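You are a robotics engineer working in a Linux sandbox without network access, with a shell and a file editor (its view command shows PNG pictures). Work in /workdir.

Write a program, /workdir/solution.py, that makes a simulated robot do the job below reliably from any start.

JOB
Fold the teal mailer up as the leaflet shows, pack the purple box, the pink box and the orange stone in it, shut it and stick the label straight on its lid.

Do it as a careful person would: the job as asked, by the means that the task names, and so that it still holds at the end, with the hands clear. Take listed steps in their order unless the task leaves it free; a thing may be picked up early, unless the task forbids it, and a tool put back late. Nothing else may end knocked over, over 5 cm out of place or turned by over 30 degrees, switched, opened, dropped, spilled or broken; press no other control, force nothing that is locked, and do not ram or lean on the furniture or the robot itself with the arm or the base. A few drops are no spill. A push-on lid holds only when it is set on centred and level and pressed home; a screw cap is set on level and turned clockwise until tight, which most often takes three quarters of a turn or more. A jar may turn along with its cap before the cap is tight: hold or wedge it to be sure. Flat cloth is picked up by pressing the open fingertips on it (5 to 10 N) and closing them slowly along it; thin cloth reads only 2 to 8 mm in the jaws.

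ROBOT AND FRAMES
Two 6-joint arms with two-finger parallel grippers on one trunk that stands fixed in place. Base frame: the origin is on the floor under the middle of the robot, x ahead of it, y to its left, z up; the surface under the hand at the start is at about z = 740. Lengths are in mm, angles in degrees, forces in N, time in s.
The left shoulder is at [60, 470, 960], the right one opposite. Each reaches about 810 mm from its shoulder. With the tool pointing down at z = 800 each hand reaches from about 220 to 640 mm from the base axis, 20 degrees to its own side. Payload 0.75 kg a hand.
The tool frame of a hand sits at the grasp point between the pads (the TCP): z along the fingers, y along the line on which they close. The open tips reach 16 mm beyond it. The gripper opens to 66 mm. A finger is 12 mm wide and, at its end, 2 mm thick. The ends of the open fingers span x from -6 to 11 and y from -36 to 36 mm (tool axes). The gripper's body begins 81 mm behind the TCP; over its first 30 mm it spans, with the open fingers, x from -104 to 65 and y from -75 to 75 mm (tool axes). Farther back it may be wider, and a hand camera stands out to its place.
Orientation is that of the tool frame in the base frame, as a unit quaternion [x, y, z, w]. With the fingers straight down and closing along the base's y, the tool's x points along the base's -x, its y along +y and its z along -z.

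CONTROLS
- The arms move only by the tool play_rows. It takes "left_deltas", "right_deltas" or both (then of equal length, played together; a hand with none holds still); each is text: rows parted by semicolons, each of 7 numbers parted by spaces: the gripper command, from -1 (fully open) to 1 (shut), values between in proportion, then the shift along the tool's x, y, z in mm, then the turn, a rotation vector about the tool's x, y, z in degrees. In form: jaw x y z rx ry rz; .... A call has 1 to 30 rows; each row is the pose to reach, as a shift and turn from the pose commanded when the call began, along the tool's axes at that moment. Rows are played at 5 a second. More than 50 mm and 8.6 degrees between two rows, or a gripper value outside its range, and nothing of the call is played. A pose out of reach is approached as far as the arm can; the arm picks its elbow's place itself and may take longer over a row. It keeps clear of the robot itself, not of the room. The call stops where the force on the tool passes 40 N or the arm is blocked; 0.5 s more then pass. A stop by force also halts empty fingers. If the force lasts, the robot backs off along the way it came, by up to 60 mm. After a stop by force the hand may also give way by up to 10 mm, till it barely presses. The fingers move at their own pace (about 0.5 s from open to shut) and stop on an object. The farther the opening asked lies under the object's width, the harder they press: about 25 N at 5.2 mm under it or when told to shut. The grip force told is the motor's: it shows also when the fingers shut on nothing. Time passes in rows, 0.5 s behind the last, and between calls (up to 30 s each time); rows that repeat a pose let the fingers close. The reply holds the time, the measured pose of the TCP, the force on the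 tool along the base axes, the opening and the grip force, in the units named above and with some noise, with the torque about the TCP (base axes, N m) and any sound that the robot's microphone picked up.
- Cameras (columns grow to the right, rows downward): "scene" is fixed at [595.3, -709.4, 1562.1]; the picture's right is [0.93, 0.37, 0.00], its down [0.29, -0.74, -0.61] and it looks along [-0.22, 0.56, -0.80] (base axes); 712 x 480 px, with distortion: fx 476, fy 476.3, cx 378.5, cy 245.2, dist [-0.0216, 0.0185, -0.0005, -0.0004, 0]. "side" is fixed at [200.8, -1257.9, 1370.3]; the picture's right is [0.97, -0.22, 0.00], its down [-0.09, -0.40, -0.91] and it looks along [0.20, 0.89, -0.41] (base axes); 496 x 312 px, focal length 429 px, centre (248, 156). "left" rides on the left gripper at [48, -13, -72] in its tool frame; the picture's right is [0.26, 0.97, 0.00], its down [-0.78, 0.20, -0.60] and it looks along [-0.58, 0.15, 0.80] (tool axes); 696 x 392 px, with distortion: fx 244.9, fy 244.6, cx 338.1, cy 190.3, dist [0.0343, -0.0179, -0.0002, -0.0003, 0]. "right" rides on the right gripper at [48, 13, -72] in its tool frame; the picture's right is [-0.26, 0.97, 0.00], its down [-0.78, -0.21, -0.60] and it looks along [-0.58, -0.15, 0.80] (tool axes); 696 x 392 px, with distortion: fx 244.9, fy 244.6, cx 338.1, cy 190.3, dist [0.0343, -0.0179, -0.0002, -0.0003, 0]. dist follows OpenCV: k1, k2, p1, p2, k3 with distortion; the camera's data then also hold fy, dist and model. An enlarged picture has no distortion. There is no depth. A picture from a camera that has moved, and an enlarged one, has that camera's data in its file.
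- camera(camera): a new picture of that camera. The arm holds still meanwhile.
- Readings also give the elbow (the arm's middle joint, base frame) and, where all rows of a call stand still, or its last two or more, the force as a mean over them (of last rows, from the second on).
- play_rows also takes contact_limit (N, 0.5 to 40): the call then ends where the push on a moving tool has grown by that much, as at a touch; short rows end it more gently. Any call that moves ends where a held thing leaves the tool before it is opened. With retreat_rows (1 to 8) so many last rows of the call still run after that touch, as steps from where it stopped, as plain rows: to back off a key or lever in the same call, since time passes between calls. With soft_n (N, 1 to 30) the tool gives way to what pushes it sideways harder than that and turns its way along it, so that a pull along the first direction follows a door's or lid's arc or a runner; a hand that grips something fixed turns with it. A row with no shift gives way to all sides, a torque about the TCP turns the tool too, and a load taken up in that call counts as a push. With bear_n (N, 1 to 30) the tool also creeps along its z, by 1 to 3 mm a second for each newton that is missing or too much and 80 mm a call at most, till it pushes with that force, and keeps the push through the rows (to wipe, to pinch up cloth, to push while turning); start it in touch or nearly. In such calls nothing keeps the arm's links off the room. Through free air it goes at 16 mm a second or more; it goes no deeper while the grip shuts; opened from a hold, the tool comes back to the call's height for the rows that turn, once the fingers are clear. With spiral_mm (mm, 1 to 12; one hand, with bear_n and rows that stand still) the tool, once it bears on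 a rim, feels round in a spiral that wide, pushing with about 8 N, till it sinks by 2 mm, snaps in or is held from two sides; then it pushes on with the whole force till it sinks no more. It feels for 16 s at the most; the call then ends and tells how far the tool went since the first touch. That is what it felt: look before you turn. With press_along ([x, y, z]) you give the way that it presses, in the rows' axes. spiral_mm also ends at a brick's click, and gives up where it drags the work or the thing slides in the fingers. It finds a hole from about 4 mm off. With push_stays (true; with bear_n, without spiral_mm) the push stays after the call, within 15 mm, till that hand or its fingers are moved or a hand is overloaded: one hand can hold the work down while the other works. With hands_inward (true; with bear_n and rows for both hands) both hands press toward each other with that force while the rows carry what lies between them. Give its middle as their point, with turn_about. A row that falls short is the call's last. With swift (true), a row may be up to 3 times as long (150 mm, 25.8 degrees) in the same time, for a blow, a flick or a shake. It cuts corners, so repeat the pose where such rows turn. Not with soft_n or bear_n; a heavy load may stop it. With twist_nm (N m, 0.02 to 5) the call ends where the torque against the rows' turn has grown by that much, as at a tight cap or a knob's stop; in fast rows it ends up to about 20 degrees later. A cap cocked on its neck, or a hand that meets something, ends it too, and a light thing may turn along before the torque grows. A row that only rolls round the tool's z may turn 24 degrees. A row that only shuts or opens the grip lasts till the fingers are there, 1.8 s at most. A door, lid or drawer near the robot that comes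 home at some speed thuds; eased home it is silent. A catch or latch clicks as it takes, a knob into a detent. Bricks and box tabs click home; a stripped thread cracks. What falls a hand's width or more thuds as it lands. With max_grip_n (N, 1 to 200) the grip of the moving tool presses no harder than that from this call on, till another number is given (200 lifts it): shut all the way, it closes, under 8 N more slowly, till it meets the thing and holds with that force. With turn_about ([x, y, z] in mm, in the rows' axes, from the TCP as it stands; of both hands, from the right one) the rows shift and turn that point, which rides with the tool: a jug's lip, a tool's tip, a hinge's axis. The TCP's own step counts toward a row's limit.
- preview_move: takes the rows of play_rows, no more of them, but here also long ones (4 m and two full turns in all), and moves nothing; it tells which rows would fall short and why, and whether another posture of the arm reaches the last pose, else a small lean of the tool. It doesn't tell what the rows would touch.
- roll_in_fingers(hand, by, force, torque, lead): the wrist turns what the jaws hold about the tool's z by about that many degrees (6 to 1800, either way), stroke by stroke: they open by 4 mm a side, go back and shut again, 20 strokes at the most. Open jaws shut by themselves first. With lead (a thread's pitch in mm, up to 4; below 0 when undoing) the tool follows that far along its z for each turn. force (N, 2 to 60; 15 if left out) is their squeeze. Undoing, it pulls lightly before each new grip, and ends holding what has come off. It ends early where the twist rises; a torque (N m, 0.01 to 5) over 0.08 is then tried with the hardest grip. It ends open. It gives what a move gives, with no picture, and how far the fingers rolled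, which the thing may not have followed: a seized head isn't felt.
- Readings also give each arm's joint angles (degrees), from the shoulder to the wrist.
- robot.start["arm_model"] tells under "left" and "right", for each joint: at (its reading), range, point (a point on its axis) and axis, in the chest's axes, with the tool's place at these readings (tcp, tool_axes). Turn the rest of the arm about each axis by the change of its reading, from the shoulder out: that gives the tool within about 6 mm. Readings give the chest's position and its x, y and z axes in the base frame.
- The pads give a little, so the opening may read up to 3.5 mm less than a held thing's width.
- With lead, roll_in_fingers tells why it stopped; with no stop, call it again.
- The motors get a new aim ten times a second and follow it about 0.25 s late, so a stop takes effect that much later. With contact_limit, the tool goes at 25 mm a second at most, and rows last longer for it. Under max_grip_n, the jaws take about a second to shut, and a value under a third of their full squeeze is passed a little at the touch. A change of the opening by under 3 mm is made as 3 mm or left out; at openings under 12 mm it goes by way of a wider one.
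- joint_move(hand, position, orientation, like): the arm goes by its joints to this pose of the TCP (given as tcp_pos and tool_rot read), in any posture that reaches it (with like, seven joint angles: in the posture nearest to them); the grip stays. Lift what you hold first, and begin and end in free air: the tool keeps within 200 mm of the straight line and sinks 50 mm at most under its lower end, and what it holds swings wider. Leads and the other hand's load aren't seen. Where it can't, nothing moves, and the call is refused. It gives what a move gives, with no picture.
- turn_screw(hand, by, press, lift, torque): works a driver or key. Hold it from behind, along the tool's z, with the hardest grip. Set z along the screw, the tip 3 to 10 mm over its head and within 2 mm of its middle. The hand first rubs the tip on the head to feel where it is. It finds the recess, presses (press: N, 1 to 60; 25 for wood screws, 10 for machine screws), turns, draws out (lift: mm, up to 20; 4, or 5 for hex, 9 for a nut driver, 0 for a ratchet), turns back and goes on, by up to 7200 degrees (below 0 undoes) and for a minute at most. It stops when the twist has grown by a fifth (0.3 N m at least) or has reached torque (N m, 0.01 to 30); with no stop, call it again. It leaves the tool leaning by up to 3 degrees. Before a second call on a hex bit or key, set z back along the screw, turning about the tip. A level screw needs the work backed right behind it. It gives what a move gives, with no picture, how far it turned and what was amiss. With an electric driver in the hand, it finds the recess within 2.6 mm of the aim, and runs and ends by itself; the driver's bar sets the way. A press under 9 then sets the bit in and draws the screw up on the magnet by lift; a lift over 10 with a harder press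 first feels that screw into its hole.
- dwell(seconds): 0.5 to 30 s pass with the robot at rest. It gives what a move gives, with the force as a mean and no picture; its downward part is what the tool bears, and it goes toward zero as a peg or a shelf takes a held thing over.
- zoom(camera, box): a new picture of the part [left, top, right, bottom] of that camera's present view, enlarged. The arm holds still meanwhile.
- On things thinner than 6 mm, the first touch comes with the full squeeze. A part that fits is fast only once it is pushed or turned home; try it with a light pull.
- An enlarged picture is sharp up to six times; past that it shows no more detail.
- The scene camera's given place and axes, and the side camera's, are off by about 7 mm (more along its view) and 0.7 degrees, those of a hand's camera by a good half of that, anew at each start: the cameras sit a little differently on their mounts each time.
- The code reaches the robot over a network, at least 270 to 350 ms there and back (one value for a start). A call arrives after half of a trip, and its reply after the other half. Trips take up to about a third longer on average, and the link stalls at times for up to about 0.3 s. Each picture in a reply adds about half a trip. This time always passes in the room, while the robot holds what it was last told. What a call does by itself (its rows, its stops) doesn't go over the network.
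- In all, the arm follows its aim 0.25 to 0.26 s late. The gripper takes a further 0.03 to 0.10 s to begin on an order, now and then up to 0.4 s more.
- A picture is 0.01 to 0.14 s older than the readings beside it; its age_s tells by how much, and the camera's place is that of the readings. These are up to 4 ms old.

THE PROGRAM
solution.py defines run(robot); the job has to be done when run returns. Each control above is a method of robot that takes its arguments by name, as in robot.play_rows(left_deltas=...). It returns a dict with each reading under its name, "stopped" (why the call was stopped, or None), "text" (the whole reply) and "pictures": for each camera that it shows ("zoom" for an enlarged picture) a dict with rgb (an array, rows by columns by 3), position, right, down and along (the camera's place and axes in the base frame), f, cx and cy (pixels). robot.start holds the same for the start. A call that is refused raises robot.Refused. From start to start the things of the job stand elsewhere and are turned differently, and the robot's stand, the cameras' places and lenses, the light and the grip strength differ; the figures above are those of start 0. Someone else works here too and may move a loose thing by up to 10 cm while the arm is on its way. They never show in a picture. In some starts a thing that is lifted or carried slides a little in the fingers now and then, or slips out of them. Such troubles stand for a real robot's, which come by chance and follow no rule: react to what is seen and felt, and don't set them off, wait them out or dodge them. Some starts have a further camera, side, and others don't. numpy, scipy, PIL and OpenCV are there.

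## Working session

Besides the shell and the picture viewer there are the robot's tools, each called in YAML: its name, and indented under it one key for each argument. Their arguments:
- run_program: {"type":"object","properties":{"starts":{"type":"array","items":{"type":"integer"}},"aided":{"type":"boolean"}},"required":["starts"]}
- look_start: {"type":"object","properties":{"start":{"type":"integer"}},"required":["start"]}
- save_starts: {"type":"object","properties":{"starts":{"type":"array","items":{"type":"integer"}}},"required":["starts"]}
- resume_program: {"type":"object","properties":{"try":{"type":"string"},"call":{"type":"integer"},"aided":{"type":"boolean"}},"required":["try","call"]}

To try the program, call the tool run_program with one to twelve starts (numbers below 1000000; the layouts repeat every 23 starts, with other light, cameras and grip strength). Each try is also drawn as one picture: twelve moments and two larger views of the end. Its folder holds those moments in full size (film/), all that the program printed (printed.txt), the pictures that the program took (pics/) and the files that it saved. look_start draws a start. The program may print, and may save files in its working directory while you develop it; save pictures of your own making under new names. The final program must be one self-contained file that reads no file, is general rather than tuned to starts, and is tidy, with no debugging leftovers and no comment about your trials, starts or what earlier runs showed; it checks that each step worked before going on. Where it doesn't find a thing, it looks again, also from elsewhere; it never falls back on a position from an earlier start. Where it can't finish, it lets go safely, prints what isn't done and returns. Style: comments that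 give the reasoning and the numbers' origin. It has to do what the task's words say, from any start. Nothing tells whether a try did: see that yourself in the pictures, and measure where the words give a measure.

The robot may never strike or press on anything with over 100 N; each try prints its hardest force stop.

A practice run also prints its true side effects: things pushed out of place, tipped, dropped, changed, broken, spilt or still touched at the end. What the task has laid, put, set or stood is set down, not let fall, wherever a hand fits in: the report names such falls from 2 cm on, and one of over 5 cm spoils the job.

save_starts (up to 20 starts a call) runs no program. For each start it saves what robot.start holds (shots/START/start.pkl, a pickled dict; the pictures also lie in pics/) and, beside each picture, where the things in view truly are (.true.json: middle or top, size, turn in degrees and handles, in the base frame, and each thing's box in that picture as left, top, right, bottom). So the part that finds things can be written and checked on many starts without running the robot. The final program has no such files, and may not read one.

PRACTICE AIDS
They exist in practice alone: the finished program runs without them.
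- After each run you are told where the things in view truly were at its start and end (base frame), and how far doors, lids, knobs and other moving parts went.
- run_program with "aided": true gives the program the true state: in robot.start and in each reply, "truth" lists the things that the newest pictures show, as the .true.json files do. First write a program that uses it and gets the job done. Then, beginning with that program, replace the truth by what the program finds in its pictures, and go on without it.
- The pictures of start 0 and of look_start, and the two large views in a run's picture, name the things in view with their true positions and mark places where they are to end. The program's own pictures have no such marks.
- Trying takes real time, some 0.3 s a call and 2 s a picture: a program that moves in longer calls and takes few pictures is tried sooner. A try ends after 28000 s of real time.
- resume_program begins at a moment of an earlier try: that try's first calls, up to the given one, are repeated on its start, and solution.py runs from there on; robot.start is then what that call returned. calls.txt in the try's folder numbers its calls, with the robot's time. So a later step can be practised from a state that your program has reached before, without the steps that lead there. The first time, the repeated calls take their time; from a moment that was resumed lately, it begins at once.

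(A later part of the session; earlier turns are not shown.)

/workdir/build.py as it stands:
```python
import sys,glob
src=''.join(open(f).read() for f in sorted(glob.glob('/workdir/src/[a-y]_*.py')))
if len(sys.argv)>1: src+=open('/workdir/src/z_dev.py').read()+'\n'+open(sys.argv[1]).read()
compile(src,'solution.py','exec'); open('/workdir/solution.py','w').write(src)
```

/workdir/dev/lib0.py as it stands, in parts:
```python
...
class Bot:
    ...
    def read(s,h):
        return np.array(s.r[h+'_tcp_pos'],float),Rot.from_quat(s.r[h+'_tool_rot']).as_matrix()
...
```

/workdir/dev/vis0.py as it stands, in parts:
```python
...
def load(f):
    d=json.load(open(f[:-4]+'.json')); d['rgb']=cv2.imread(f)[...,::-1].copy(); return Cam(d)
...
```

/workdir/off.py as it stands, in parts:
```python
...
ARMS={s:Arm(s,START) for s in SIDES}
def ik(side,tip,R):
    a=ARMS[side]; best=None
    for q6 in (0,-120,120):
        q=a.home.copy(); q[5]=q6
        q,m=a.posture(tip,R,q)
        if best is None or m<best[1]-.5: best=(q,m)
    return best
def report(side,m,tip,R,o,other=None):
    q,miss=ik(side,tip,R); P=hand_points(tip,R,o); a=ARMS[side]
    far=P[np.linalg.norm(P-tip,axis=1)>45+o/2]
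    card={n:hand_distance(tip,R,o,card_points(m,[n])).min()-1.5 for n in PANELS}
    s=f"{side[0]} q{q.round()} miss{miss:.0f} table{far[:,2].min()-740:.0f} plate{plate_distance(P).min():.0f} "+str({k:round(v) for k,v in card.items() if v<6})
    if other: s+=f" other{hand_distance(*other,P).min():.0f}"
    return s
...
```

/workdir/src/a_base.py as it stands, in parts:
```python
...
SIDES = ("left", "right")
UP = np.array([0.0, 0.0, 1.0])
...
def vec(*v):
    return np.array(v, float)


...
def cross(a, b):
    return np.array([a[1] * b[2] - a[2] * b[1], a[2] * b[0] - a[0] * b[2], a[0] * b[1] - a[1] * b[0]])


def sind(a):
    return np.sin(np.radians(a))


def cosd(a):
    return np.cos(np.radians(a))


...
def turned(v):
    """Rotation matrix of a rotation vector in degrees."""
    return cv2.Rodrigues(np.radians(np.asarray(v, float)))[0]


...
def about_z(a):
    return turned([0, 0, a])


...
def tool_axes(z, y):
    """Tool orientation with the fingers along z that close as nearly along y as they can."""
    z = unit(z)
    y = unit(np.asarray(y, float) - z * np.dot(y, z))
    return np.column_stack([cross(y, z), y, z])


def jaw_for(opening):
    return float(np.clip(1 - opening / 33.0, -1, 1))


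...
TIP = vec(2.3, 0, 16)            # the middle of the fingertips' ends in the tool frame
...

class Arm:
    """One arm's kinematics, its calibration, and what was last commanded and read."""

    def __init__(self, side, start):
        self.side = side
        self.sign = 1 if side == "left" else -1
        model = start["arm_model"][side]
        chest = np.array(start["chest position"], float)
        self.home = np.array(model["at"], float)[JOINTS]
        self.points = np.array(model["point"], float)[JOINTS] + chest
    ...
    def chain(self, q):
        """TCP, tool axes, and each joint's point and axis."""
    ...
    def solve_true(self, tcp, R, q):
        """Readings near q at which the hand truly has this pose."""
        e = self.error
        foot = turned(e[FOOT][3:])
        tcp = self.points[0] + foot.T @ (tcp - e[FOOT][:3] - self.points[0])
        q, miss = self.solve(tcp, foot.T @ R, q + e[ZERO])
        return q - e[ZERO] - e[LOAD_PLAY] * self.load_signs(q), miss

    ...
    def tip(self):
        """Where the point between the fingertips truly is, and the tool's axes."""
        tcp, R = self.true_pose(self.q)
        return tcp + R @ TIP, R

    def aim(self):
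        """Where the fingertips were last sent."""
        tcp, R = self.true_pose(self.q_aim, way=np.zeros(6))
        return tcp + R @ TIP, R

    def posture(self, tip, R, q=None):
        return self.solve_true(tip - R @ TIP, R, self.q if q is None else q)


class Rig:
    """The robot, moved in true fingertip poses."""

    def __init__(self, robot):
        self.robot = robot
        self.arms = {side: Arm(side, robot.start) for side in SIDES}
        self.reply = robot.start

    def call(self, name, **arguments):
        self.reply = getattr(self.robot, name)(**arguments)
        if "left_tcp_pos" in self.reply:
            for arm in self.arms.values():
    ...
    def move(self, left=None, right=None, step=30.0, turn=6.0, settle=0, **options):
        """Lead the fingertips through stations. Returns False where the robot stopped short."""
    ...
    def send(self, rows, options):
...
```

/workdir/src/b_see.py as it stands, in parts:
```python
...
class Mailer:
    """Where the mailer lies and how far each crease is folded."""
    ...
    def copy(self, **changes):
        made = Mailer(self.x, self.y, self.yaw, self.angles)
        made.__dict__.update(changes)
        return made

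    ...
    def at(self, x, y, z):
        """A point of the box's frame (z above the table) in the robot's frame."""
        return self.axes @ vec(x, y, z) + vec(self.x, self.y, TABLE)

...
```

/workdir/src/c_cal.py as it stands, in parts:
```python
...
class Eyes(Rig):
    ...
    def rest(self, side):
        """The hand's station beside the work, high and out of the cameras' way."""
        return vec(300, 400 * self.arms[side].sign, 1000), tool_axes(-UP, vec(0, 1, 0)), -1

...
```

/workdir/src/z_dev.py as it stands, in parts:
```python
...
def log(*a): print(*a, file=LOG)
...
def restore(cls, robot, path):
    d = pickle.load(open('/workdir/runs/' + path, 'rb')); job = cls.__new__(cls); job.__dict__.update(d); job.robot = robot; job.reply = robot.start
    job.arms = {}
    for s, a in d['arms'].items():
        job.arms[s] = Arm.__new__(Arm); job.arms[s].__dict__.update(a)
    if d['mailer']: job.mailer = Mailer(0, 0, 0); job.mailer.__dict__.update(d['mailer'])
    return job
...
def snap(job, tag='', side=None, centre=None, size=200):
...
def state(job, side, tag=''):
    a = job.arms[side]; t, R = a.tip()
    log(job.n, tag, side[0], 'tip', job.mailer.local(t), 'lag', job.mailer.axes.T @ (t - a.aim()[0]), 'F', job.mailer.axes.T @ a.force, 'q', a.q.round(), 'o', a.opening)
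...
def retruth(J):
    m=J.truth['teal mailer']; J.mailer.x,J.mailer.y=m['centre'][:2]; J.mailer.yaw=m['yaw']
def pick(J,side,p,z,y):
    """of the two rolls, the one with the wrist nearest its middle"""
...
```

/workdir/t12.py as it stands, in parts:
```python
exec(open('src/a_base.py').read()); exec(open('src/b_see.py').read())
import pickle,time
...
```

View /workdir/m.png

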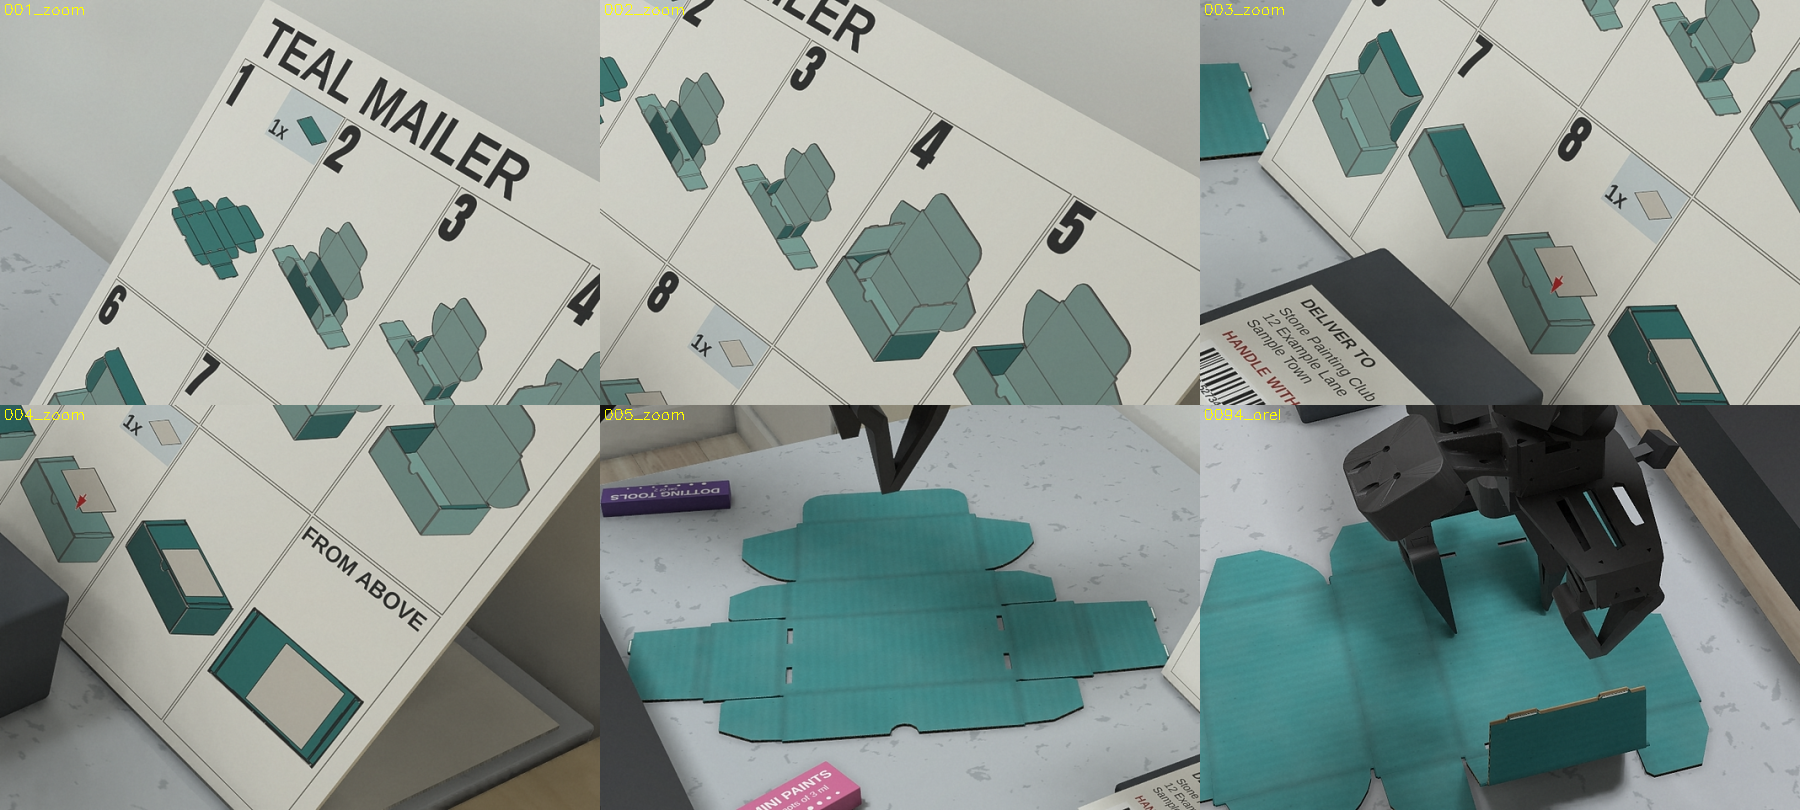

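```bash
cd /workdir && python3 - <<'E'
s=open('src/a_base.py').read()
s=s.replace('''class Arm:
''','''# How hard each joint pushes per radian that it is held off its command (N m), from the force readings.
STIFFNESS = vec(75, 89, 242, 86, 277, 100)


class Arm:
''',1)
s=s.replace('''        return self.solve_true(tip - R @ TIP, R, self.q if q is None else q)
''','''        return self.solve_true(tip - R @ TIP, R, self.q if q is None else q)

    def compliance(self, q):
        """How far the tip moves (mm) and the tool turns (degrees) for each newton on the tip."""
        tcp, R, points, axes = self.chain(q)
        lever = np.cross(axes, tcp + R @ TIP - points)
        bend = lever / 1000 / STIFFNESS[:, None]
        return lever.T @ bend, np.degrees(axes.T @ bend)

    def pushing(self, station, force):
        """The station to aim at so that the tips, held back at this one, push with the force."""
        shift, turn = self.compliance(self.posture(*station[:2], self.q_aim)[0])
        return (station[0] + shift @ force, turned(turn @ force) @ station[1]) + tuple(station[2:])
''',1)
open('src/a_base.py','w').write(s)
E
cat > t14.py <<'E'
exec(open('off.py').read())
np.set_printoptions(precision=2)
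def pad(m,p,out,lean,slant,roll,o=66):
    out=vec(*out,0); z=-UP*cosd(lean)-out*sind(lean); y=out*cosd(lean)-UP*sind(lean)
    Q=turned(out*slant); z,y=Q@z,Q@y
    R=m.axes@tool_axes(z,y*roll)
    return m.at(*p)-m.axes@y*o/2,R,o
for x0,y0 in ((380,0),(380,80),(400,40)):
    m=Mailer(x0,y0,-90); print('---',x0,y0)
    for side,s in (('left',-1),('right',1)):
      for name,p,out,lean,sl in (('ear',(s*140,74,0),(s,0),8,0),('earend',(s*52,74,8),(s,0),35,0),('side',(s*215,0,0),(s,0),8,0),('front',(s*45,-110,0),(0,-1),8,-s*15),('frontend',(s*45,-8,8),(0,-1),30,-s*15),('wing',(s*132,173,0),(s,0),8,s*20)):
        for roll in (1,-1):
            t,R,o=pad(m,p,out,lean,sl,roll); q,miss=ik(side,t,R)
            if roll==1: C=m.axes.T@ARMS[side].compliance(q)[0]@m.axes
            print(name,roll,'camdir',(m.axes.T@R[:,0]).round(1),report(side,m,t,R,o), C[np.triu_indices(3)] if roll==1 and y0==0 else '')
E
python3 t14.py | cut -c1-200 | head -52
```

```text
--- 380 0
ear 1 camdir [ 0. -1.  0.] l q[40. 48. 74.  8. 53. 36.] miss0 table50 plate215 {'back': 6, 'back ear L': -1} [ 2.81 -1.45  1.14  2.62  1.3   3.53]
ear -1 camdir [0. 1. 0.] l q[  40.   47.   75.    8.   52. -144.] miss0 table50 plate165 {'back': 6, 'back ear L': -1} 
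earend 1 camdir [ 0. -1.  0.] l q[39. 48. 76. 44. 40.  9.] miss0 table39 plate215 {'back': 5} [ 2.59 -1.89  1.2   3.36  1.34  4.37]
earend -1 camdir [0. 1. 0.] l q[  39.   48.   78.   44.   39. -172.] miss0 table39 plate165 {'back': 5} 
side 1 camdir [ 0. -1.  0.] l q[ 39.  33. 105.  10.  38.  31.] miss0 table50 plate141 {'outer L': 6, 'top L': 5, 'inner L': -1} [ 2.07 -0.6   0.92  2.08  1.12  2.27]
side -1 camdir [0. 1. 0.] l q[  39.   32.  106.   10.   37. -149.] miss0 table50 plate91 {'outer L': 6, 'top L': 5, 'inner L': -1} 
front 1 camdir [1.  0.  0.3] l q[ 60.  35. 103.   1.  25. 150.] miss0 table42 plate36 {'floor': 5, 'front': -1} [ 1.88 -0.79  1.47  2.83  0.85  2.99]
front -1 camdir [-1.  -0.  -0.3] l q[ 60.  35. 101.   1.  26. -30.] miss0 table42 plate36 {'floor': 5, 'front': -1} 
frontend 1 camdir [ 1.  -0.   0.3] l q[  58.   38.   99.  -51.   23. -164.] miss0 table36 plate88 {'floor': 3} [ 2.48 -1.45  1.46  2.73  0.93  3.66]
frontend -1 camdir [-1.   0.  -0.3] l q[ 58.  38.  98. -50.  24.  15.] miss0 table36 plate88 {'floor': 3} 
wing 1 camdir [ 0.  -0.9 -0.3] l q[39. 54. 65. -9. 41. 43.] miss0 table39 plate261 {'lid': 3, 'wing L': -1} [ 3.83 -1.98  1.26  2.63  1.59  4.75]
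wing -1 camdir [-0.   0.9  0.3] l q[  39.   53.   66.  -10.   40. -136.] miss0 table39 plate212 {'lid': 3, 'wing L': -1} 
ear 1 camdir [0. 1. 0.] r q[  40.   47.   75.    8.   52. -144.] miss0 table50 plate165 {'back ear R': -1} [ 2.8   1.44 -1.15  2.62  1.3   3.53]
ear -1 camdir [ 0. -1.  0.] r q[40. 48. 74.  8. 53. 36.] miss0 table50 plate215 {'back ear R': -1} 
earend 1 camdir [0. 1. 0.] r q[  39.   48.   78.   44.   39. -172.] miss0 table39 plate165 {'back': 3} [ 2.59  1.89 -1.21  3.36  1.35  4.38]
earend -1 camdir [ 0. -1.  0.] r q[39. 48. 76. 44. 40.  9.] miss0 table39 plate215 {'back': 3} 
side 1 camdir [0. 1. 0.] r q[  39.   32.  106.   10.   37. -149.] miss0 table50 plate91 {'outer R': 6, 'top R': 6, 'inner R': -1} [ 2.07  0.6  -0.93  2.07  1.12  2.28]
side -1 camdir [ 0. -1.  0.] r q[ 39.  33. 105.  10.  38.  31.] miss0 table50 plate141 {'outer R': 6, 'top R': 6, 'inner R': -1} 
front 1 camdir [ 1.   0.  -0.3] r q[ 60.  35. 101.   1.  26. -29.] miss0 table42 plate36 {'floor': 4, 'front': -1} [ 1.88  0.8  -1.47  2.83  0.84  2.99]
front -1 camdir [-1.  -0.   0.3] r q[ 60.  35. 103.   1.  25. 150.] miss0 table42 plate36 {'floor': 4, 'front': -1} 
frontend 1 camdir [ 1.   0.  -0.3] r q[ 58.  38.  98. -50.  24.  15.] miss0 table36 plate88 {'floor': 2} [ 2.48  1.45 -1.45  2.73  0.92  3.65]
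frontend -1 camdir [-1.  -0.   0.3] r q[  58.   38.   99.  -51.   23. -164.] miss0 table36 plate88 {'floor': 2} 
wing 1 camdir [0.  0.9 0.3] r q[  39.   53.   66.  -10.   40. -136.] miss0 table39 plate212 {'lid': 4, 'wing R': -1} [ 3.82  1.96 -1.27  2.62  1.59  4.75]
wing -1 camdir [-0.  -0.9 -0.3] r q[39. 54. 65. -9. 41. 43.] miss0 table39 plate261 {'lid': 4, 'wing R': -1} 
--- 380 80
ear 1 camdir [ 0. -1.  0.] l q[33. 40. 89.  9. 46. 26.] miss0 table50 plate215 {'back': 6, 'back ear L': -1} 
ear -1 camdir [0. 1. 0.] l q[  33.   40.   91.    9.   46. -154.] miss0 table50 plate165 {'back': 6, 'back ear L': -1} 
earend 1 camdir [ 0. -1.  0.] l q[31. 41. 91. 51. 39. -7.] miss0 table39 plate215 {'back': 5} 
earend -1 camdir [0. 1. 0.] l q[ 32.  41.  92.  51.  39. 172.] miss3 table39 plate165 {'back': 5} 
side 1 camdir [ 0. -1.  0.] l q[ 29.  27. 116.  13.  33.  18.] miss0 table50 plate141 {'outer L': 6, 'top L': 5, 'inner L': -1} 
side -1 camdir [0. 1. 0.] l q[  29.   27.  117.   13.   33. -162.] miss0 table50 plate91 {'outer L': 6, 'top L': 5, 'inner L': -1} 
front 1 camdir [1.  0.  0.3] l q[ 53.  27. 119.   8.  17. 137.] miss0 table42 plate36 {'floor': 5, 'front': -1} 
front -1 camdir [-1.  -0.  -0.3] l q[ 54.  27. 118.   7.  18. -42.] miss0 table42 plate36 {'floor': 5, 'front': -1} 
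frontend 1 camdir [ 1.  -0.   0.3] l q[  51.   30.  115.  -73.   15. -146.] miss0 table36 plate88 {'floor': 3} 
frontend -1 camdir [-1.   0.  -0.3] l q[ 52.  30. 115. -71.  16.  32.] miss0 table36 plate88 {'floor': 3} 
wing 1 camdir [ 0.  -0.9 -0.3] l q[32. 46. 82. -7. 32. 35.] miss0 table39 plate261 {'lid': 3, 'wing L': -1} 
wing -1 camdir [-0.   0.9  0.3] l q[  32.   45.   83.   -7.   31. -144.] miss0 table39 plate212 {'lid': 3, 'wing L': -1} 
ear 1 camdir [0. 1. 0.] r q[  46.   59.   51.    6.   64. -136.] miss0 table50 plate165 {'back ear R': -1} 
ear -1 camdir [ 0. -1.  0.] r q[46. 60. 50.  6. 65. 44.] miss0 table50 plate215 {'back ear R': -1} 
earend 1 camdir [0. 1. 0.] r q[  46.   58.   56.   35.   45. -155.] miss0 table39 plate165 {'back': 3} 
earend -1 camdir [ 0. -1.  0.] r q[45. 59. 54. 34. 46. 26.] miss0 table39 plate215 {'back': 3} 
side 1 camdir [0. 1. 0.] r q[  47.   39.   91.    8.   44. -139.] miss0 table50 plate91 {'outer R': 6, 'top R': 6, 'inner R': -1} 
side -1 camdir [ 0. -1.  0.] r q[46. 40. 90.  8. 44. 41.] miss0 table50 plate141 {'outer R': 6, 'top R': 6, 'inner R': -1} 
front 1 camdir [ 1.   0.  -0.3] r q[ 65.  46.  80.  -2.  37. -23.] miss0 table42 plate36 {'floor': 4, 'front': -1} 
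front -1 camdir [-1.  -0.   0.3] r q[ 65.  45.  82.  -1.  36. 157.] miss0 table42 plate36 {'floor': 4, 'front': -1} 
frontend 1 camdir [ 1.   0.  -0.3] r q[ 63.  48.  76. -38.  34.   4.] miss0 table36 plate88 {'floor': 2} 
frontend -1 camdir [-1.  -0.   0.3] r q[  63.   48.   78.  -38.   33. -172.] miss10 table36 plate88 {'floor': 2} 
wing 1 camdir [0.  0.9 0.3] r q[  45.   67.   36.  -10.   56. -132.] miss13 table39 plate212 {'lid': 4, 'wing R': -1} 
wing -1 camdir [-0.  -0.9 -0.3] r q[ 45.  67.  33. -10.  58.  47.] miss28 table39 plate261 {'lid': 4, 'wing R': -1} 
--- 400 40
ear 1 camdir [ 0. -1.  0.] l q[35. 46. 77.  8. 52. 30.] miss0 table50 plate235 {'back': 6, 'back ear L': -1} 
```

```bash
cd /workdir && cat runs/021_start22/log.txt | cut -c1-200; cat t13.py; python3 -c "
import pickle,numpy as np
np.set_printoptions(precision=2,suppress=True,linewidth=200)
for s,dq,tau in pickle.load(open('runs/021_start22/K.pkl','rb')): print(dq,tau)"
```

```text
37  l tip [-175.2   99.2    3.5] lag [ 4.8 -0.8  1.5] F [-4.8 -7.   5.5] q [ 30.  41.  93.  40.  39. -90.] o 65.6
38  l tip [-175.    99.6    3.5] lag [ 5.  -0.4  3.5] F [-5.  -6.6  7.8] q [ 30.  41.  93.  40.  39. -91.] o 65.2
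39  l tip [-174.8  100.3    3.4] lag [5.2 0.3 4.4] F [-6.1 -7.8 10.2] q [ 30.  41.  93.  40.  39. -91.] o 64.8
40  l tip [-174.3  100.4    3.7] lag [-0.3  0.4  4.7] F [-11.7 -15.9  16.2] q [ 30.  41.  93.  40.  39. -89.] o 64.0
41  l tip [-177.3   98.8    2.3] lag [ 8.7 -1.2  3.3] F [ 5.1  5.5 -1.8] q [ 29.  41.  94.  41.  38. -92.] o 66.0
42  l tip [-176.5  100.6    3.5] lag [ 3.5 -5.4  4.5] F [ -9.5 -14.8  14.3] q [ 29.  42.  92.  40.  40. -90.] o 64.0
43  l tip [-178.2   98.2    1.8] lag [1.8 4.2 2.8] F [ 1.6  7.3 -1.5] q [ 29.  41.  94.  41.  38. -91.] o 66.0
44  l tip [-175.9   97.8    3.3] lag [ 4.1 -2.2  4.3] F [ -6.8 -10.4  12.5] q [ 29.  41.  93.  40.  39. -94.] o 66.0
45  l tip [-179.2   95.8   17.3] lag [ 0.8 -4.2 -2.7] F [ 3.3  5.1 -3.7] q [ 29.  39.  94.  39.  40. -89.] o 66.0
48  l tip [-177.1   98.5    1. ] lag [ 2.9 -1.5 -1. ] F [1.6 1.4 1.5] q [39. 46. 77.  1. 56. 38.] o 66.0
49  l tip [-177.4   98.8   -0.5] lag [ 2.6 -1.2 -0.5] F [ 0.2 -0.6  3.2] q [39. 47. 77.  1. 55. 38.] o 66.0
50  l tip [-177.6   98.9   -0.8] lag [ 2.4 -1.1  0.2] F [0.4 0.5 5.9] q [39. 47. 77.  1. 55. 38.] o 66.0
51  l tip [-175.2  101.1   -0.2] lag [-1.2  1.1  0.8] F [-6.9 -6.7  4.1] q [39. 47. 76.  1. 56. 39.] o 66.0
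52  l tip [-180.7   98.2   -1.2] lag [ 5.3 -1.8 -0.2] F [ 6.4  5.6 -1. ] q [39. 46. 78.  1. 55. 37.] o 65.8
53  l tip [-179.3  104.5   -0.2] lag [ 0.7 -1.5  0.8] F [-4.9 -7.1  2.6] q [38. 47. 76.  1. 56. 38.] o 66.0
54  l tip [-182.    96.5   -1.2] lag [-2.   2.5 -0.2] F [ 4.1  7.1 -0.6] q [39. 46. 79.  1. 54. 38.] o 66.0
55  l tip [-178.8   96.8   -0.3] lag [ 1.2 -3.1  0.7] F [-5.7 -8.6  5.9] q [39. 46. 78.  1. 55. 35.] o 66.0
56  l tip [-180.2  100.1   17.9] lag [-0.2  0.1 -2.1] F [ 0.6  0.8 -4.2] q [39. 45. 77.  1. 58. 38.] o 66.0
for f in 'a_base b_see c_cal'.split(): exec(open(f'src/{f}.py').read())
import pickle
ims=[]
for s in (0,22,14,4,19,13):
    v=View(pickle.load(open(f'shots/{s}/start.pkl','rb'))['pictures']['scene']); print(v.p)
    im=np.nan_to_num(plan_view(v,v.rgb,833,2.5,(-100,400),(-700,700))[0]); im=(255*(im/255.)**.6).astype('u1')[::-1,::-1,::-1].copy()
    for x in range(0,400,50): cv2.line(im,(0,int((400-x)/2.5)),(560,int((400-x)/2.5)),(0,0,255) if x%100==0 else (0,160,0),1)
    ims.append(im)
cv2.imwrite('m.png',np.vstack([np.hstack(ims[i*2:i*2+2]) for i in range(3)]))
[-0.18  0.36 -0.07 -0.51 -0.27 -0.19] [-0.39 -0.5   0.22 -0.13  0.29 -0.03]
[-0.13  0.38 -0.58 -0.94 -0.49  0.34] [ 0.46 -0.02  1.36 -0.21  0.95 -0.04]
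[-0.13  0.5  -0.34 -0.41 -0.63 -0.1 ] [ 0.21 -1.01  1.91 -0.31  1.38  0.01]
[-0.08  0.73 -0.31 -0.49 -0.78 -0.23] [-0.01 -2.26  1.16 -0.21  1.24 -0.01]
[-0.06  0.82 -0.28 -0.54 -0.76 -0.35] [-0.18 -3.18  1.11 -0.2   1.39  0.04]
[ 0.51  1.05 -0.74 -1.15 -1.06  0.02] [-0.38 -4.54  3.03 -0.35  2.52  0.24]
[-0.83 -0.84  0.64 -1.21 -0.19  0.45] [ 0.49 -0.54 -2.33  0.48 -0.98 -0.04]
[-0.13  1.1  -0.77 -0.85 -1.04 -0.21] [ 0.31 -3.94  2.77 -0.25  2.49  0.15]
[ 0.34 -0.97  0.98 -0.49 -0.46  0.07] [-1.5  -0.64 -2.37  0.06 -1.37 -0.06]
[-0.29  0.77 -0.23 -1.1  -1.02 -0.44] [ 0.46 -3.35  1.98 -0.03  2.46  0.17]
[-0.27 -1.13  0.01 -1.25  0.16  1.01] [-0.29  0.63 -1.42  0.19 -1.12  0.01]
[-0.21  0.58  0.56 -0.57 -0.29  0.07] [-0.37 -1.44 -0.99 -0.08 -0.13  0.  ]
[-0.18  0.53  0.44 -0.58 -0.12  0.11] [-0.24 -1.2  -1.05 -0.06 -0.3   0.01]
[-0.2   0.56  0.21 -0.59  0.09  0.  ] [ 0.15 -1.06 -1.02  0.13 -0.3   0.03]
[-0.16  0.6   0.25 -0.59  0.02  0.16] [ 0.28 -1.46 -0.58  0.19  0.17 -0.01]
[-0.13  0.69  0.23 -0.59 -0.05  0.18] [-0.06 -2.9  -1.47 -0.05  0.1   0.06]
[ 0.29  0.61 -0.53 -0.67  0.06  0.33] [-0.78 -0.18  2.41 -0.29  1.88  0.06]
[-0.7  -1.17  0.92 -0.61 -0.44 -0.04] [ 0.89 -1.05 -2.68  0.28 -1.53  0.  ]
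[ 0.04  0.7  -0.71 -0.76  0.06  0.24] [0.11 0.43 2.49 0.06 1.74 0.08]
[ 0.42 -0.84  0.24 -0.54  0.16  0.76] [-0.48 -1.19 -2.7  -0.2  -1.47 -0.05]
[-0.34  0.85 -1.04 -0.79  0.21 -0.59] [ 0.24 -0.97  2.23  0.12  1.98  0.13]
[-0.09 -1.3  -0.4  -0.55  0.2   0.52] [ 0.01  1.84  0.6  -0.02 -0.32 -0.03]
```

```bash
cd /workdir && head -c 900 runs/021_start22/calls.txt; echo; tail -c 600 runs/021_start22/calls.txt; python3 -c "
import pickle
s=pickle.load(open('shots/0/start.pkl','rb')); print(s.keys()); print(s['arm_model']['left'])"
```

```text
1 2.7 s play_rows
2 3.1 s camera
3 6.5 s play_rows
4 6.8 s camera
5 9.9 s play_rows
6 10.2 s camera
7 12.9 s play_rows
8 13.3 s camera
9 16.4 s play_rows
10 16.8 s camera
11 19.6 s play_rows
12 20.0 s camera
13 23.0 s play_rows
14 23.4 s camera
15 29.0 s play_rows
16 29.4 s camera
17 34.7 s play_rows
18 37.3 s play_rows
19 37.7 s camera
20 40.8 s play_rows
21 41.2 s camera
22 44.1 s play_rows
23 44.4 s camera
24 47.7 s play_rows
25 48.1 s camera
26 51.0 s play_rows
27 51.3 s camera
28 54.3 s play_rows
29 54.7 s camera
30 60.6 s play_rows
31 61.0 s camera
32 66.1 s play_rows
33 66.5 s camera
34 67.0 s zoom
35 71.9 s play_rows
36 73.3 s play_rows
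37 74.6 s play_rows
38 75.7 s play_rows
39 76.8 s play_rows
40 78.1 s play_rows
41 79.8 s play_rows
42 81.3 s play_rows
43 83.0 s play_rows
44 84.3 s play_rows
45 86.6 s play_rows
46 91.3 s play_rows
47 92.8 s play_rows
48 94.1 s play_rows
49 95.1
s camera
28 54.3 s play_rows
29 54.7 s camera
30 60.6 s play_rows
31 61.0 s camera
32 66.1 s play_rows
33 66.5 s camera
34 67.0 s zoom
35 71.9 s play_rows
36 73.3 s play_rows
37 74.6 s play_rows
38 75.7 s play_rows
39 76.8 s play_rows
40 78.1 s play_rows
41 79.8 s play_rows
42 81.3 s play_rows
43 83.0 s play_rows
44 84.3 s play_rows
45 86.6 s play_rows
46 91.3 s play_rows
47 92.8 s play_rows
48 94.1 s play_rows
49 95.1 s play_rows
50 96.2 s play_rows
51 97.5 s play_rows
52 99.1 s play_rows
53 100.6 s play_rows
54 102.4 s play_rows
55 103.7 s play_rows
56 105.9 s play_rows
57 109.4 s play_rows
dict_keys(['stopped', 'text', 't', 'left_tcp_pos', 'left_tool_rot', 'left_ft_force', 'left_wrist_torque', 'left_opening', 'left_gripper_force', 'left_joint angles', 'left_elbow', 'right_tcp_pos', 'right_tool_rot', 'right_ft_force', 'right_wrist_torque', 'right_opening', 'right_gripper_force', 'right_joint angles', 'right_elbow', 'chest position', 'chest axes', 'pictures', 'arm_model'])
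{'at': [54.53, 28.05, 0.0, 63.91, 0.06, 88.88, 54.25], 'range': [[-175.0, 175.0], [-104.0, 70.0], [0.0, 0.0], [2.0, 178.0], [-175.0, 175.0], [-105.0, 126.0], [-175.0, 175.0]], 'point': [[60.0, 470.0, -48.0], [60.0, 470.0, 0.0], [60.0, 470.0, 0.0], [172.4, 312.3, 236.8], [288.4, 149.6, 230.0], [346.4, 68.2, 226.5], [345.4, 69.3, 121.8]], 'axis': [[0.0, 0.0, -1.0], [0.8144, 0.5803, 0.0], [0.0, 0.0, 0.0], [0.8144, 0.5803, 0.0], [-0.58, 0.8139, 0.0341], [0.8144, 0.5804, -0.001], [0.0092, -0.0113, 0.9999]], 'slides': [False, False, False, False, False, False, False], 'tcp': [344.6, 70.4, 26.8], 'tool_axes': [[-1.0, 0.0039, 0.0085], [0.004, 0.9999, 0.0112], [-0.0085, 0.0113, -0.9999]]}
```

```bash
cd /workdir && cat > t15.py <<'E'
exec(open('off.py').read())
np.set_printoptions(precision=2)
D=pickle.load(open('runs/021_start22/K.pkl','rb')); a=ARMS['left']
rows=[l for l in open('runs/021_start22/log.txt')]
import re
idx=[2,3,4,5,6,7,8,9,10,13,14,15,16,17,18,19,20,21]
data=[]
for l,i in zip(rows,idx):
    g=[np.array(x.split(),float) for x in re.findall(r'\[([^\]]*)\]',l)]
    F=about_z(-92)@g[2]; t,R,P,A=a.chain(g[3]); Jv=np.cross(A,(t-P)/1000)
    M=np.linalg.lstsq(A,D[i][2]-Jv@F,rcond=None)[0]
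    data.append((Jv,A,np.radians(D[i][1]),F,M))
def pred(K,W): 
    return np.array([-np.linalg.lstsq(Jv*W[:,None],W*K*dq,rcond=None)[0]-F for Jv,A,dq,F,M in data])
def res(x):
    e=pred(np.exp(x[:6]),np.exp(np.r_[x[6],0,x[7:11]])); e=e.reshape(2,9,3); return np.r_[(e-e.mean(1,keepdims=True)).ravel(),0.3*(x-x0)]
for K0 in ([43,265,227,10,37,10],[80,80,80,10,10,10]):
    x0=np.r_[np.log(K0),0,0,1,1,1]
    r=least_squares(res,x0); print(np.exp(r.x),np.sqrt((r.fun[:54]**2).mean()))
for Jv,A,dq,F,M in data: print(np.degrees(dq),F,M)
E
python3 t15.py
```

```text
[124.74  91.17 261.67   2.95 293.07  10.08   1.5    1.64   5.56   1.34   2.76] 1.1911845460270372
[126.03  91.25 261.21   2.95 292.67  10.08   1.49   1.64   5.55   1.34   2.76] 1.1911878736630117
[-0.13  0.5  -0.34 -0.41 -0.63 -0.1 ] [-6.83  5.04  5.5 ] [0.13 0.02 0.  ]
[-0.08  0.73 -0.31 -0.49 -0.78 -0.23] [-6.42  5.23  7.8 ] [ 0.14 -0.04  0.02]
[-0.06  0.82 -0.28 -0.54 -0.76 -0.35] [-7.58  6.37 10.2 ] [ 0.19 -0.1   0.11]
[ 0.51  1.05 -0.74 -1.15 -1.06  0.02] [-15.48  12.25  16.2 ] [ 0.19 -0.42  0.5 ]
[-0.83 -0.84  0.64 -1.21 -0.19  0.45] [ 5.32 -5.29 -1.8 ] [-0.02  0.02 -0.05]
[-0.13  1.1  -0.77 -0.85 -1.04 -0.21] [-14.46  10.01  14.3 ] [ 0.01 -0.33  0.3 ]
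[ 0.34 -0.97  0.98 -0.49 -0.46  0.07] [ 7.24 -1.85 -1.5 ] [ 0.09  0.02 -0.06]
[-0.29  0.77 -0.23 -1.1  -1.02 -0.44] [-10.16   7.16  12.5 ] [ 0.09  0.49 -0.09]
[-0.27 -1.13  0.01 -1.25  0.16  1.01] [ 4.98 -3.48 -3.7 ] [ 0.02 -0.11  0.09]
[-0.2   0.56  0.21 -0.59  0.09  0.  ] [ 1.34 -1.65  1.5 ] [0.06 0.11 0.05]
[-0.16  0.6   0.25 -0.59  0.02  0.16] [-0.61 -0.18  3.2 ] [-0.04  0.16 -0.01]
[-0.13  0.69  0.23 -0.59 -0.05  0.18] [ 0.49 -0.42  5.9 ] [0.26 0.12 0.07]
[ 0.29  0.61 -0.53 -0.67  0.06  0.33] [-6.46  7.13  4.1 ] [ 0.07 -0.04  0.05]
[-0.7  -1.17  0.92 -0.61 -0.44 -0.04] [ 5.37 -6.59 -1.  ] [ 0.08  0.09 -0.01]
[ 0.04  0.7  -0.71 -0.76  0.06  0.24] [-6.92  5.14  2.6 ] [0.01 0.02 0.05]
[ 0.42 -0.84  0.24 -0.54  0.16  0.76] [ 6.95 -4.35 -0.6 ] [ 0.13  0.11 -0.05]
[-0.34  0.85 -1.04 -0.79  0.21 -0.59] [-8.4  6.   5.9] [ 0.   -0.07  0.12]
[-0.09 -1.3  -0.4  -0.55  0.2   0.52] [ 0.78 -0.63 -4.2 ] [-0.08 -0.08 -0.02]
```

```bash
cd /workdir && cat > x.py <<'E'
def run(robot):
    J=restore(Eyes,robot,'008_start22/ck_cal.pkl'); D=[]; rng=np.random.default_rng(0)
    for z,y,p in (([.5,0,-1],[0,1,0],(-100,30,80)),([0,0,-1],[1,0,0],(-180,100,80)),([0.1,.5,-1],[1,0,0],(-200,-30,120))):
        st={}
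        for side in SIDES:
            s=J.arms[side].sign; P=(p[0]*s*1.3,p[1],p[2]+(60 if s<0 else 0))
            st[side]=[F(J,P,pick(J,side,P,[z[0]*s,z[1],z[2]],y),0,66)]
        J.move(**st)
        base={s:J.arms[s].q.copy() for s in SIDES}
        for k in range(40):
            rows={}
            for side in SIDES:
                a=J.arms[side]; q=base[side]+rng.uniform(-1,1,6)*1.2; rows[side]=[(q,q,-1)+a.chain(q)[:2]]*6
            J.send(rows,{})
            for side in SIDES:
                a=J.arms[side]; D.append((side,len(D)//80,a.q.copy(),a.q_command-a.q,a.force.copy(),np.array(J.reply[side+'_wrist_torque'])))
    pickle.dump(D,open('K.pkl','wb'))
E
python3 build.py x.py
```

```text
(no output)
```

resume_program:
  try: "runs/008_start22"
  call: 34
  aided: true

```text
start 22: the program ran to its end; ended at 330 s after 123 calls; force stops 0; side effects: none; picture: runs/022_start22/film.png
truly, at the start (base frame, mm): teal mailer middle [352.0, -22.0, 741.0], turned -92.0 degrees; purple box middle [481.0, 242.0, 748.0], turned -166.0 degrees; teal mailer inside top [356.0, -22.0, 743.0], turned -92.0 degrees; pink box middle [259.0, -388.0, 748.0], turned -93.0 degrees; orange stone middle [404.0, -512.0, 749.0], turned -100.0 degrees; label middle [342.0, -363.0, 815.0], turned -90.0 degrees; label feeder middle [379.0, -364.0, 777.0], turned -90.0 degrees; teal mailer right inner wall middle [347.0, -209.0, 741.0], turned to 0.0 degrees (shut 90.0, open 0.0); teal mailer front wall middle [271.0, -20.0, 741.0], turned to -0.0 degrees (shut 90.0, open 0.0); teal mailer right wall top middle [348.0, -177.0, 741.0], turned to 0.0 degrees (shut 90.0, open 0.0); teal mailer left front ear middle [275.0, 93.0, 741.0], turned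 to -0.0 degrees (shut 90.0, open 0.0); teal mailer left outer wall middle [355.0, 100.0, 741.0], turned to -0.0 degrees (shut 90.0, open 0.0); teal mailer right outer wall middle [349.0, -145.0, 741.0], turned to -0.0 degrees (shut 90.0, open 0.0); teal mailer left wall top middle [356.0, 133.0, 741.0], turned to 0.0 degrees (shut 90.0, open 0.0); teal mailer right front ear middle [269.0, -133.0, 741.0], turned to -0.0 degrees (shut 90.0, open 0.0); teal mailer back wall middle [434.0, -24.0, 741.0], turned to -0.0 degrees (shut 90.0, open 0.0)
truly, at the end (base frame, mm): teal mailer middle [352.0, -22.0, 741.0], turned -92.0 degrees; purple box middle [481.0, 242.0, 748.0], turned -166.0 degrees; teal mailer inside top [356.0, -22.0, 743.0], turned -92.0 degrees; pink box middle [259.0, -388.0, 748.0], turned -93.0 degrees; orange stone middle [404.0, -512.0, 749.0], turned -100.0 degrees; label middle [342.0, -363.0, 815.0], turned -90.0 degrees; teal mailer left inner wall middle [357.0, 164.0, 741.0], turned to 0.0 degrees (shut 90.0, open 0.0); teal mailer left wall top middle [356.0, 133.0, 741.0], turned to 0.0 degrees (shut 90.0, open 0.0); label feeder middle [379.0, -364.0, 777.0], turned -90.0 degrees; teal mailer left outer wall middle [355.0, 100.0, 741.0], turned to -0.0 degrees (shut 90.0, open 0.0); teal mailer left front ear middle [275.0, 93.0, 741.0], turned to -0.0 degrees (shut 90.0, open 0.0); teal mailer right inner wall middle [347.0, -209.0, 741.0], turned to 0.0 degrees (shut 90.0, open 0.0); teal mailer right wall top middle [348.0, -177.0, 741.0], turned to 0.0 degrees (shut 90.0, open 0.0); teal mailer left back ear middle [435.0, 89.0, 741.0], turned to 0.0 degrees (shut 90.0, open 0.0); teal mailer right outer wall middle [349.0,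 -145.0, 741.0], turned to -0.0 degrees (shut 90.0, open 0.0); teal mailer right front ear middle [269.0, -133.0, 741.0], turned to -0.0 degrees (shut 90.0, open 0.0)
truly, parts that move: teal mailer right inner wall turns from 90 (shut) to 0 (open) degrees: 0 at the start, 0 to 0 on the way, 0 at the end; teal mailer front wall turns from 90 (shut) to 0 (open) degrees: -0 at the start, -0 to -0 on the way, -0 at the end; teal mailer right wall top turns from 90 (shut) to 0 (open) degrees: 0 at the start, 0 to 0 on the way, 0 at the end; teal mailer left front ear turns from 90 (shut) to 0 (open) degrees: -0 at the start, -0 to -0 on the way, -0 at the end; teal mailer left outer wall turns from 90 (shut) to 0 (open) degrees: -0 at the start, -0 to -0 on the way, -0 at the end; teal mailer right outer wall turns from 90 (shut) to 0 (open) degrees: -0 at the start, -0 to -0 on the way, -0 at the end; teal mailer left wall top turns from 90 (shut) to 0 (open) degrees: 0 at the start, 0 to 0 on the way, 0 at the end; teal mailer right front ear turns from 90 (shut) to 0 (open) degrees: -0 at the start, -0 to -0 on the way, -0 at the end
```

```bash
cd /workdir && cat > t15.py <<'E'
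exec(open('off.py').read())
np.set_printoptions(precision=2)
D=pickle.load(open('runs/022_start22/K.pkl','rb'))
G={}
for side,k,q,dq,F,M in D: G.setdefault((side,k),[]).append((q,dq,F,M))
eq=[]
for key,g in G.items():
    a=ARMS[key[0]]; q,dq,F,M=map(np.array,zip(*g)); t,R,P,A=a.chain(q.mean(0)); Jv=np.cross(A,(t-P)/1000)
    X=np.c_[np.radians(dq),np.ones(len(dq))]; B,*_=np.linalg.lstsq(X,np.c_[F,M],rcond=None); e=np.c_[F,M]-X@B
    if key[0]=='left': print(key,'rms',e.std(0),'dq rng',dq.min(0),dq.max(0)); print(np.c_[B[:6],Jv,A]); print('tau/dq',-(np.c_[Jv,A]@B[:6].T).round())
E
python3 t15.py
```

```text
('left', 0) rms [0.98 0.93 0.45 0.03 0.07 0.04] dq rng [-0.34 -1.1  -0.99 -1.2  -0.64 -0.21] [0.4  0.75 0.67 0.14 0.5  0.96]
[[ -92.47   77.44   -1.45   -6.38  -14.16    9.33   -0.36   -0.32   -0.      0.      0.     -1.  ]
 [-170.79  129.35  175.5    -1.29   -0.29    1.16   -0.1     0.08   -0.48    0.65    0.76    0.  ]
 [ 174.33 -196.59   35.06   -0.73   -3.75    2.26   -0.28    0.24   -0.29    0.65    0.76   -0.  ]
 [ -82.48  132.02   69.24    1.38   -8.35   -4.52   -0.03   -0.11    0.06   -0.59    0.5     0.64]
 [  53.5   -93.24  -28.41   -5.18  -19.9     9.34   -0.19    0.04   -0.02    0.24    0.86   -0.45]
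 [   8.94   19.71   64.17    3.52    1.64   -7.34    0.      0.     -0.      0.02    0.46    0.89]]
tau/dq [[  0. -20.   3.   8.  -1.   2.]
 [ -1.  58.  54.  20.  18.  26.]
 [-30. -27. 109. -29.  48.  13.]
 [  3.  -2. -18.  16.  -6.   5.]
 [ -3. -34.  48. -16.  37.  -3.]
 [ -2.  -1.  -0.   8.   1.   6.]]
('left', 1) rms [1.45 1.05 0.46 0.06 0.07 0.03] dq rng [-0.4  -1.35 -0.76 -1.07 -0.46 -0.27] [ 0.17  0.6   0.68 -0.38  0.67  0.73]
[[ -91.73  101.59   66.21   -0.41   -0.88    0.53   -0.27   -0.4    -0.      0.      0.     -1.  ]
 [-139.92   94.51  132.65    0.83    3.1    -0.01   -0.11    0.07   -0.48    0.55    0.84    0.  ]
 [ 243.19 -147.4    73.34   -0.45   -2.01   -0.17   -0.29    0.19   -0.26    0.55    0.84   -0.  ]
 [-104.09   65.34   59.03    3.97   -9.56   -6.45   -0.09   -0.15    0.     -0.73    0.48    0.49]
 [ 210.89 -123.33  -18.7    -6.76   -8.71   -1.18   -0.17    0.11    0.      0.54    0.84   -0.03]
 [  -9.36   51.93  -46.72    0.06   -3.71   -3.23   -0.      0.     -0.      0.02    0.02    1.  ]]
tau/dq [[ 16.  -0.   6.  -8.   6.  15.]
 [ 16.  39.  73.  18.  33. -24.]
 [-28. -27. 119. -21.  90. -22.]
 [  6.  -1.   1.  10.   2.  10.]
 [-25. -37.  59. -19.  60.  -4.]
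 [ -1.  -0.   0.   7.   1.   3.]]
('left', 2) rms [0.81 0.86 0.66 0.08 0.03 0.05] dq rng [-0.57 -0.61 -0.74 -1.31 -0.27 -1.3 ] [0.24 0.9  0.42 0.8  0.73 1.16]
[[ 108.6   -95.24  -31.55   10.42    3.85    5.73   -0.24   -0.26   -0.      0.      0.     -1.  ]
 [-125.19  158.38  169.53    0.98   -0.09   -0.15   -0.05    0.06   -0.35    0.78    0.63    0.  ]
 [ 218.55 -250.62   75.92   -1.14   -0.67    0.6    -0.24    0.3    -0.3     0.78    0.63   -0.  ]
 [ -19.76   56.66   34.34    0.8    -4.06   -3.97   -0.08   -0.02   -0.04   -0.46    0.56    0.69]
 [  92.12  -63.52  -35.11  -17.03   -2.99   -3.86   -0.03    0.19   -0.04    0.89    0.22    0.41]
 [ -62.42  103.02   16.04   -1.68   -4.22   -4.4    -0.      0.     -0.     -0.44    0.14    0.88]]
tau/dq [[  7.  11. -12.   6.   2.   7.]
 [-10.  42.  55.   9.  12.  -0.]
 [ 35. -28. 151. -10.  46. -37.]
 [  4.   0.  15.   6.   1.   2.]
 [  8. -27.  59.  -8.  31. -17.]
 [ -1.   1.  -1.   4.  -4.   4.]]
```

```bash
cd /workdir && sed -i 's/^STIFFNESS = .*/STIFFNESS = vec(55, 200, 230, 12, 40, 12)/' src/a_base.py && cat > src/e_fold.py <<'E'


# ---------------------------------------------------------------- folding

class Folder(Eyes):
    def pad(self, side, at, out, lean, slant=0.0, opening=66.0, roll=1):
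        """Station with the outer finger's tip at this place of the box, its pad facing against out."""
        out = vec(*out[:2], 0)
        swing = turned(out * slant)
        z, y = swing @ (-UP * cosd(lean) - out * sind(lean)), swing @ (out * cosd(lean) - UP * sind(lean))
        R = self.mailer.axes @ tool_axes(z, y * roll)
        return self.mailer.at(*at) + UP * 5 * abs(sind(slant)) - self.mailer.axes @ y * opening / 2, R, jaw_for(opening)

    def hold_down(self, side, x, y, force=10.0):
        arm = self.arms[side]
        R = self.mailer.axes @ tool_axes(vec(0.5 * arm.sign, 0, -1), vec(arm.sign * 0, 1, 0))
        if (self.mailer.axes.T @ R[:, 0])[0] * arm.sign < 0:
            R = R @ about_z(180)
        at = lambda z: (self.mailer.at(x, y, z), R, -1)
        self.move(**{side: [at(90), at(12)]})
        self.move(**{side: [at(5), arm.pushing(at(5), -UP * force)]}, step=4, free=False)
E
cat > x.py <<'E'
def st(J,side,tag):
    a=J.arms[side]; state(J,side,tag); log('      dq',(a.q_command-a.q).round(2).tolist())
def rake(J,side,name,hinge,out,L,slant=0,roll=1,N=3,lean=8,top=40):
    a=J.arms[side]; m=J.mailer; o=vec(*out,0); h=vec(*hinge,0)
    P=lambda r,t,dz=0,l=lean: J.pad(side,h+r*(o*cosd(t)+UP*sind(t))+UP*dz,out,l,slant,66,roll)
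    f=lambda t,n,d=0: m.axes@(-n*(o*cosd(t)+UP*sind(t))-UP*d)
    J.move(**{side:[P(L+8,0,70),P(L+8,0,7)]},settle=1)
    J.move(**{side:[P(L+6,0,0),a.pushing(P(L+5,0),f(0,0,1.5))]},step=3,free=False); st(J,side,name+' down')
    J.move(**{side:[a.pushing(P(L,0),f(0,1,1.5)),a.pushing(P(L,0),f(0,N,1))]},step=4,free=False); st(J,side,name+' in')
    J.move(**{side:[a.pushing(P(L,t),f(t,np.interp(t,[10,40],[N,N/2]))) for t in np.arange(5,top+1,5)]},step=8,free=False); st(J,side,name+' up'); snap(J,name,side)
    J.move(**{side:[P(L+20,top,10),P(L+20,top,50)]}); snap(J,name+'rel',side); retruth(J)
def run(robot):
    J=restore(Folder,robot,'008_start22/ck_cal.pkl')
    J.hold_down('right',25,10); st(J,'right','hold')
    rake(J,'left','earL',(-90,74),(-1,0),49.5)
    rake(J,'left','fearL',(-90,-74),(-1,0),49.5)
    rake(J,'left','wingL',(-82,173),(-1,0),50,slant=-20)
    rake(J,'left','sideL',(-155,0),(-1,0),60)
    J.move(left=[J.rest('left')],right=[F(J,(25,10,100),J.mailer.axes@J.mailer.axes.T@J.arms['right'].aim()[1],0,66),J.rest('right')])
    J.hold_down('left',-55,15); st(J,'left','hold')
    rake(J,'right','front',(45,-52.6),(0,-1),57.4,slant=-15)
    J.move(right=[J.rest('right')])
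    rake(J,'right','earR',(90,74),(1,0),49.5,roll=-1)
E
python3 build.py x.py
```

```text
(no output)
```

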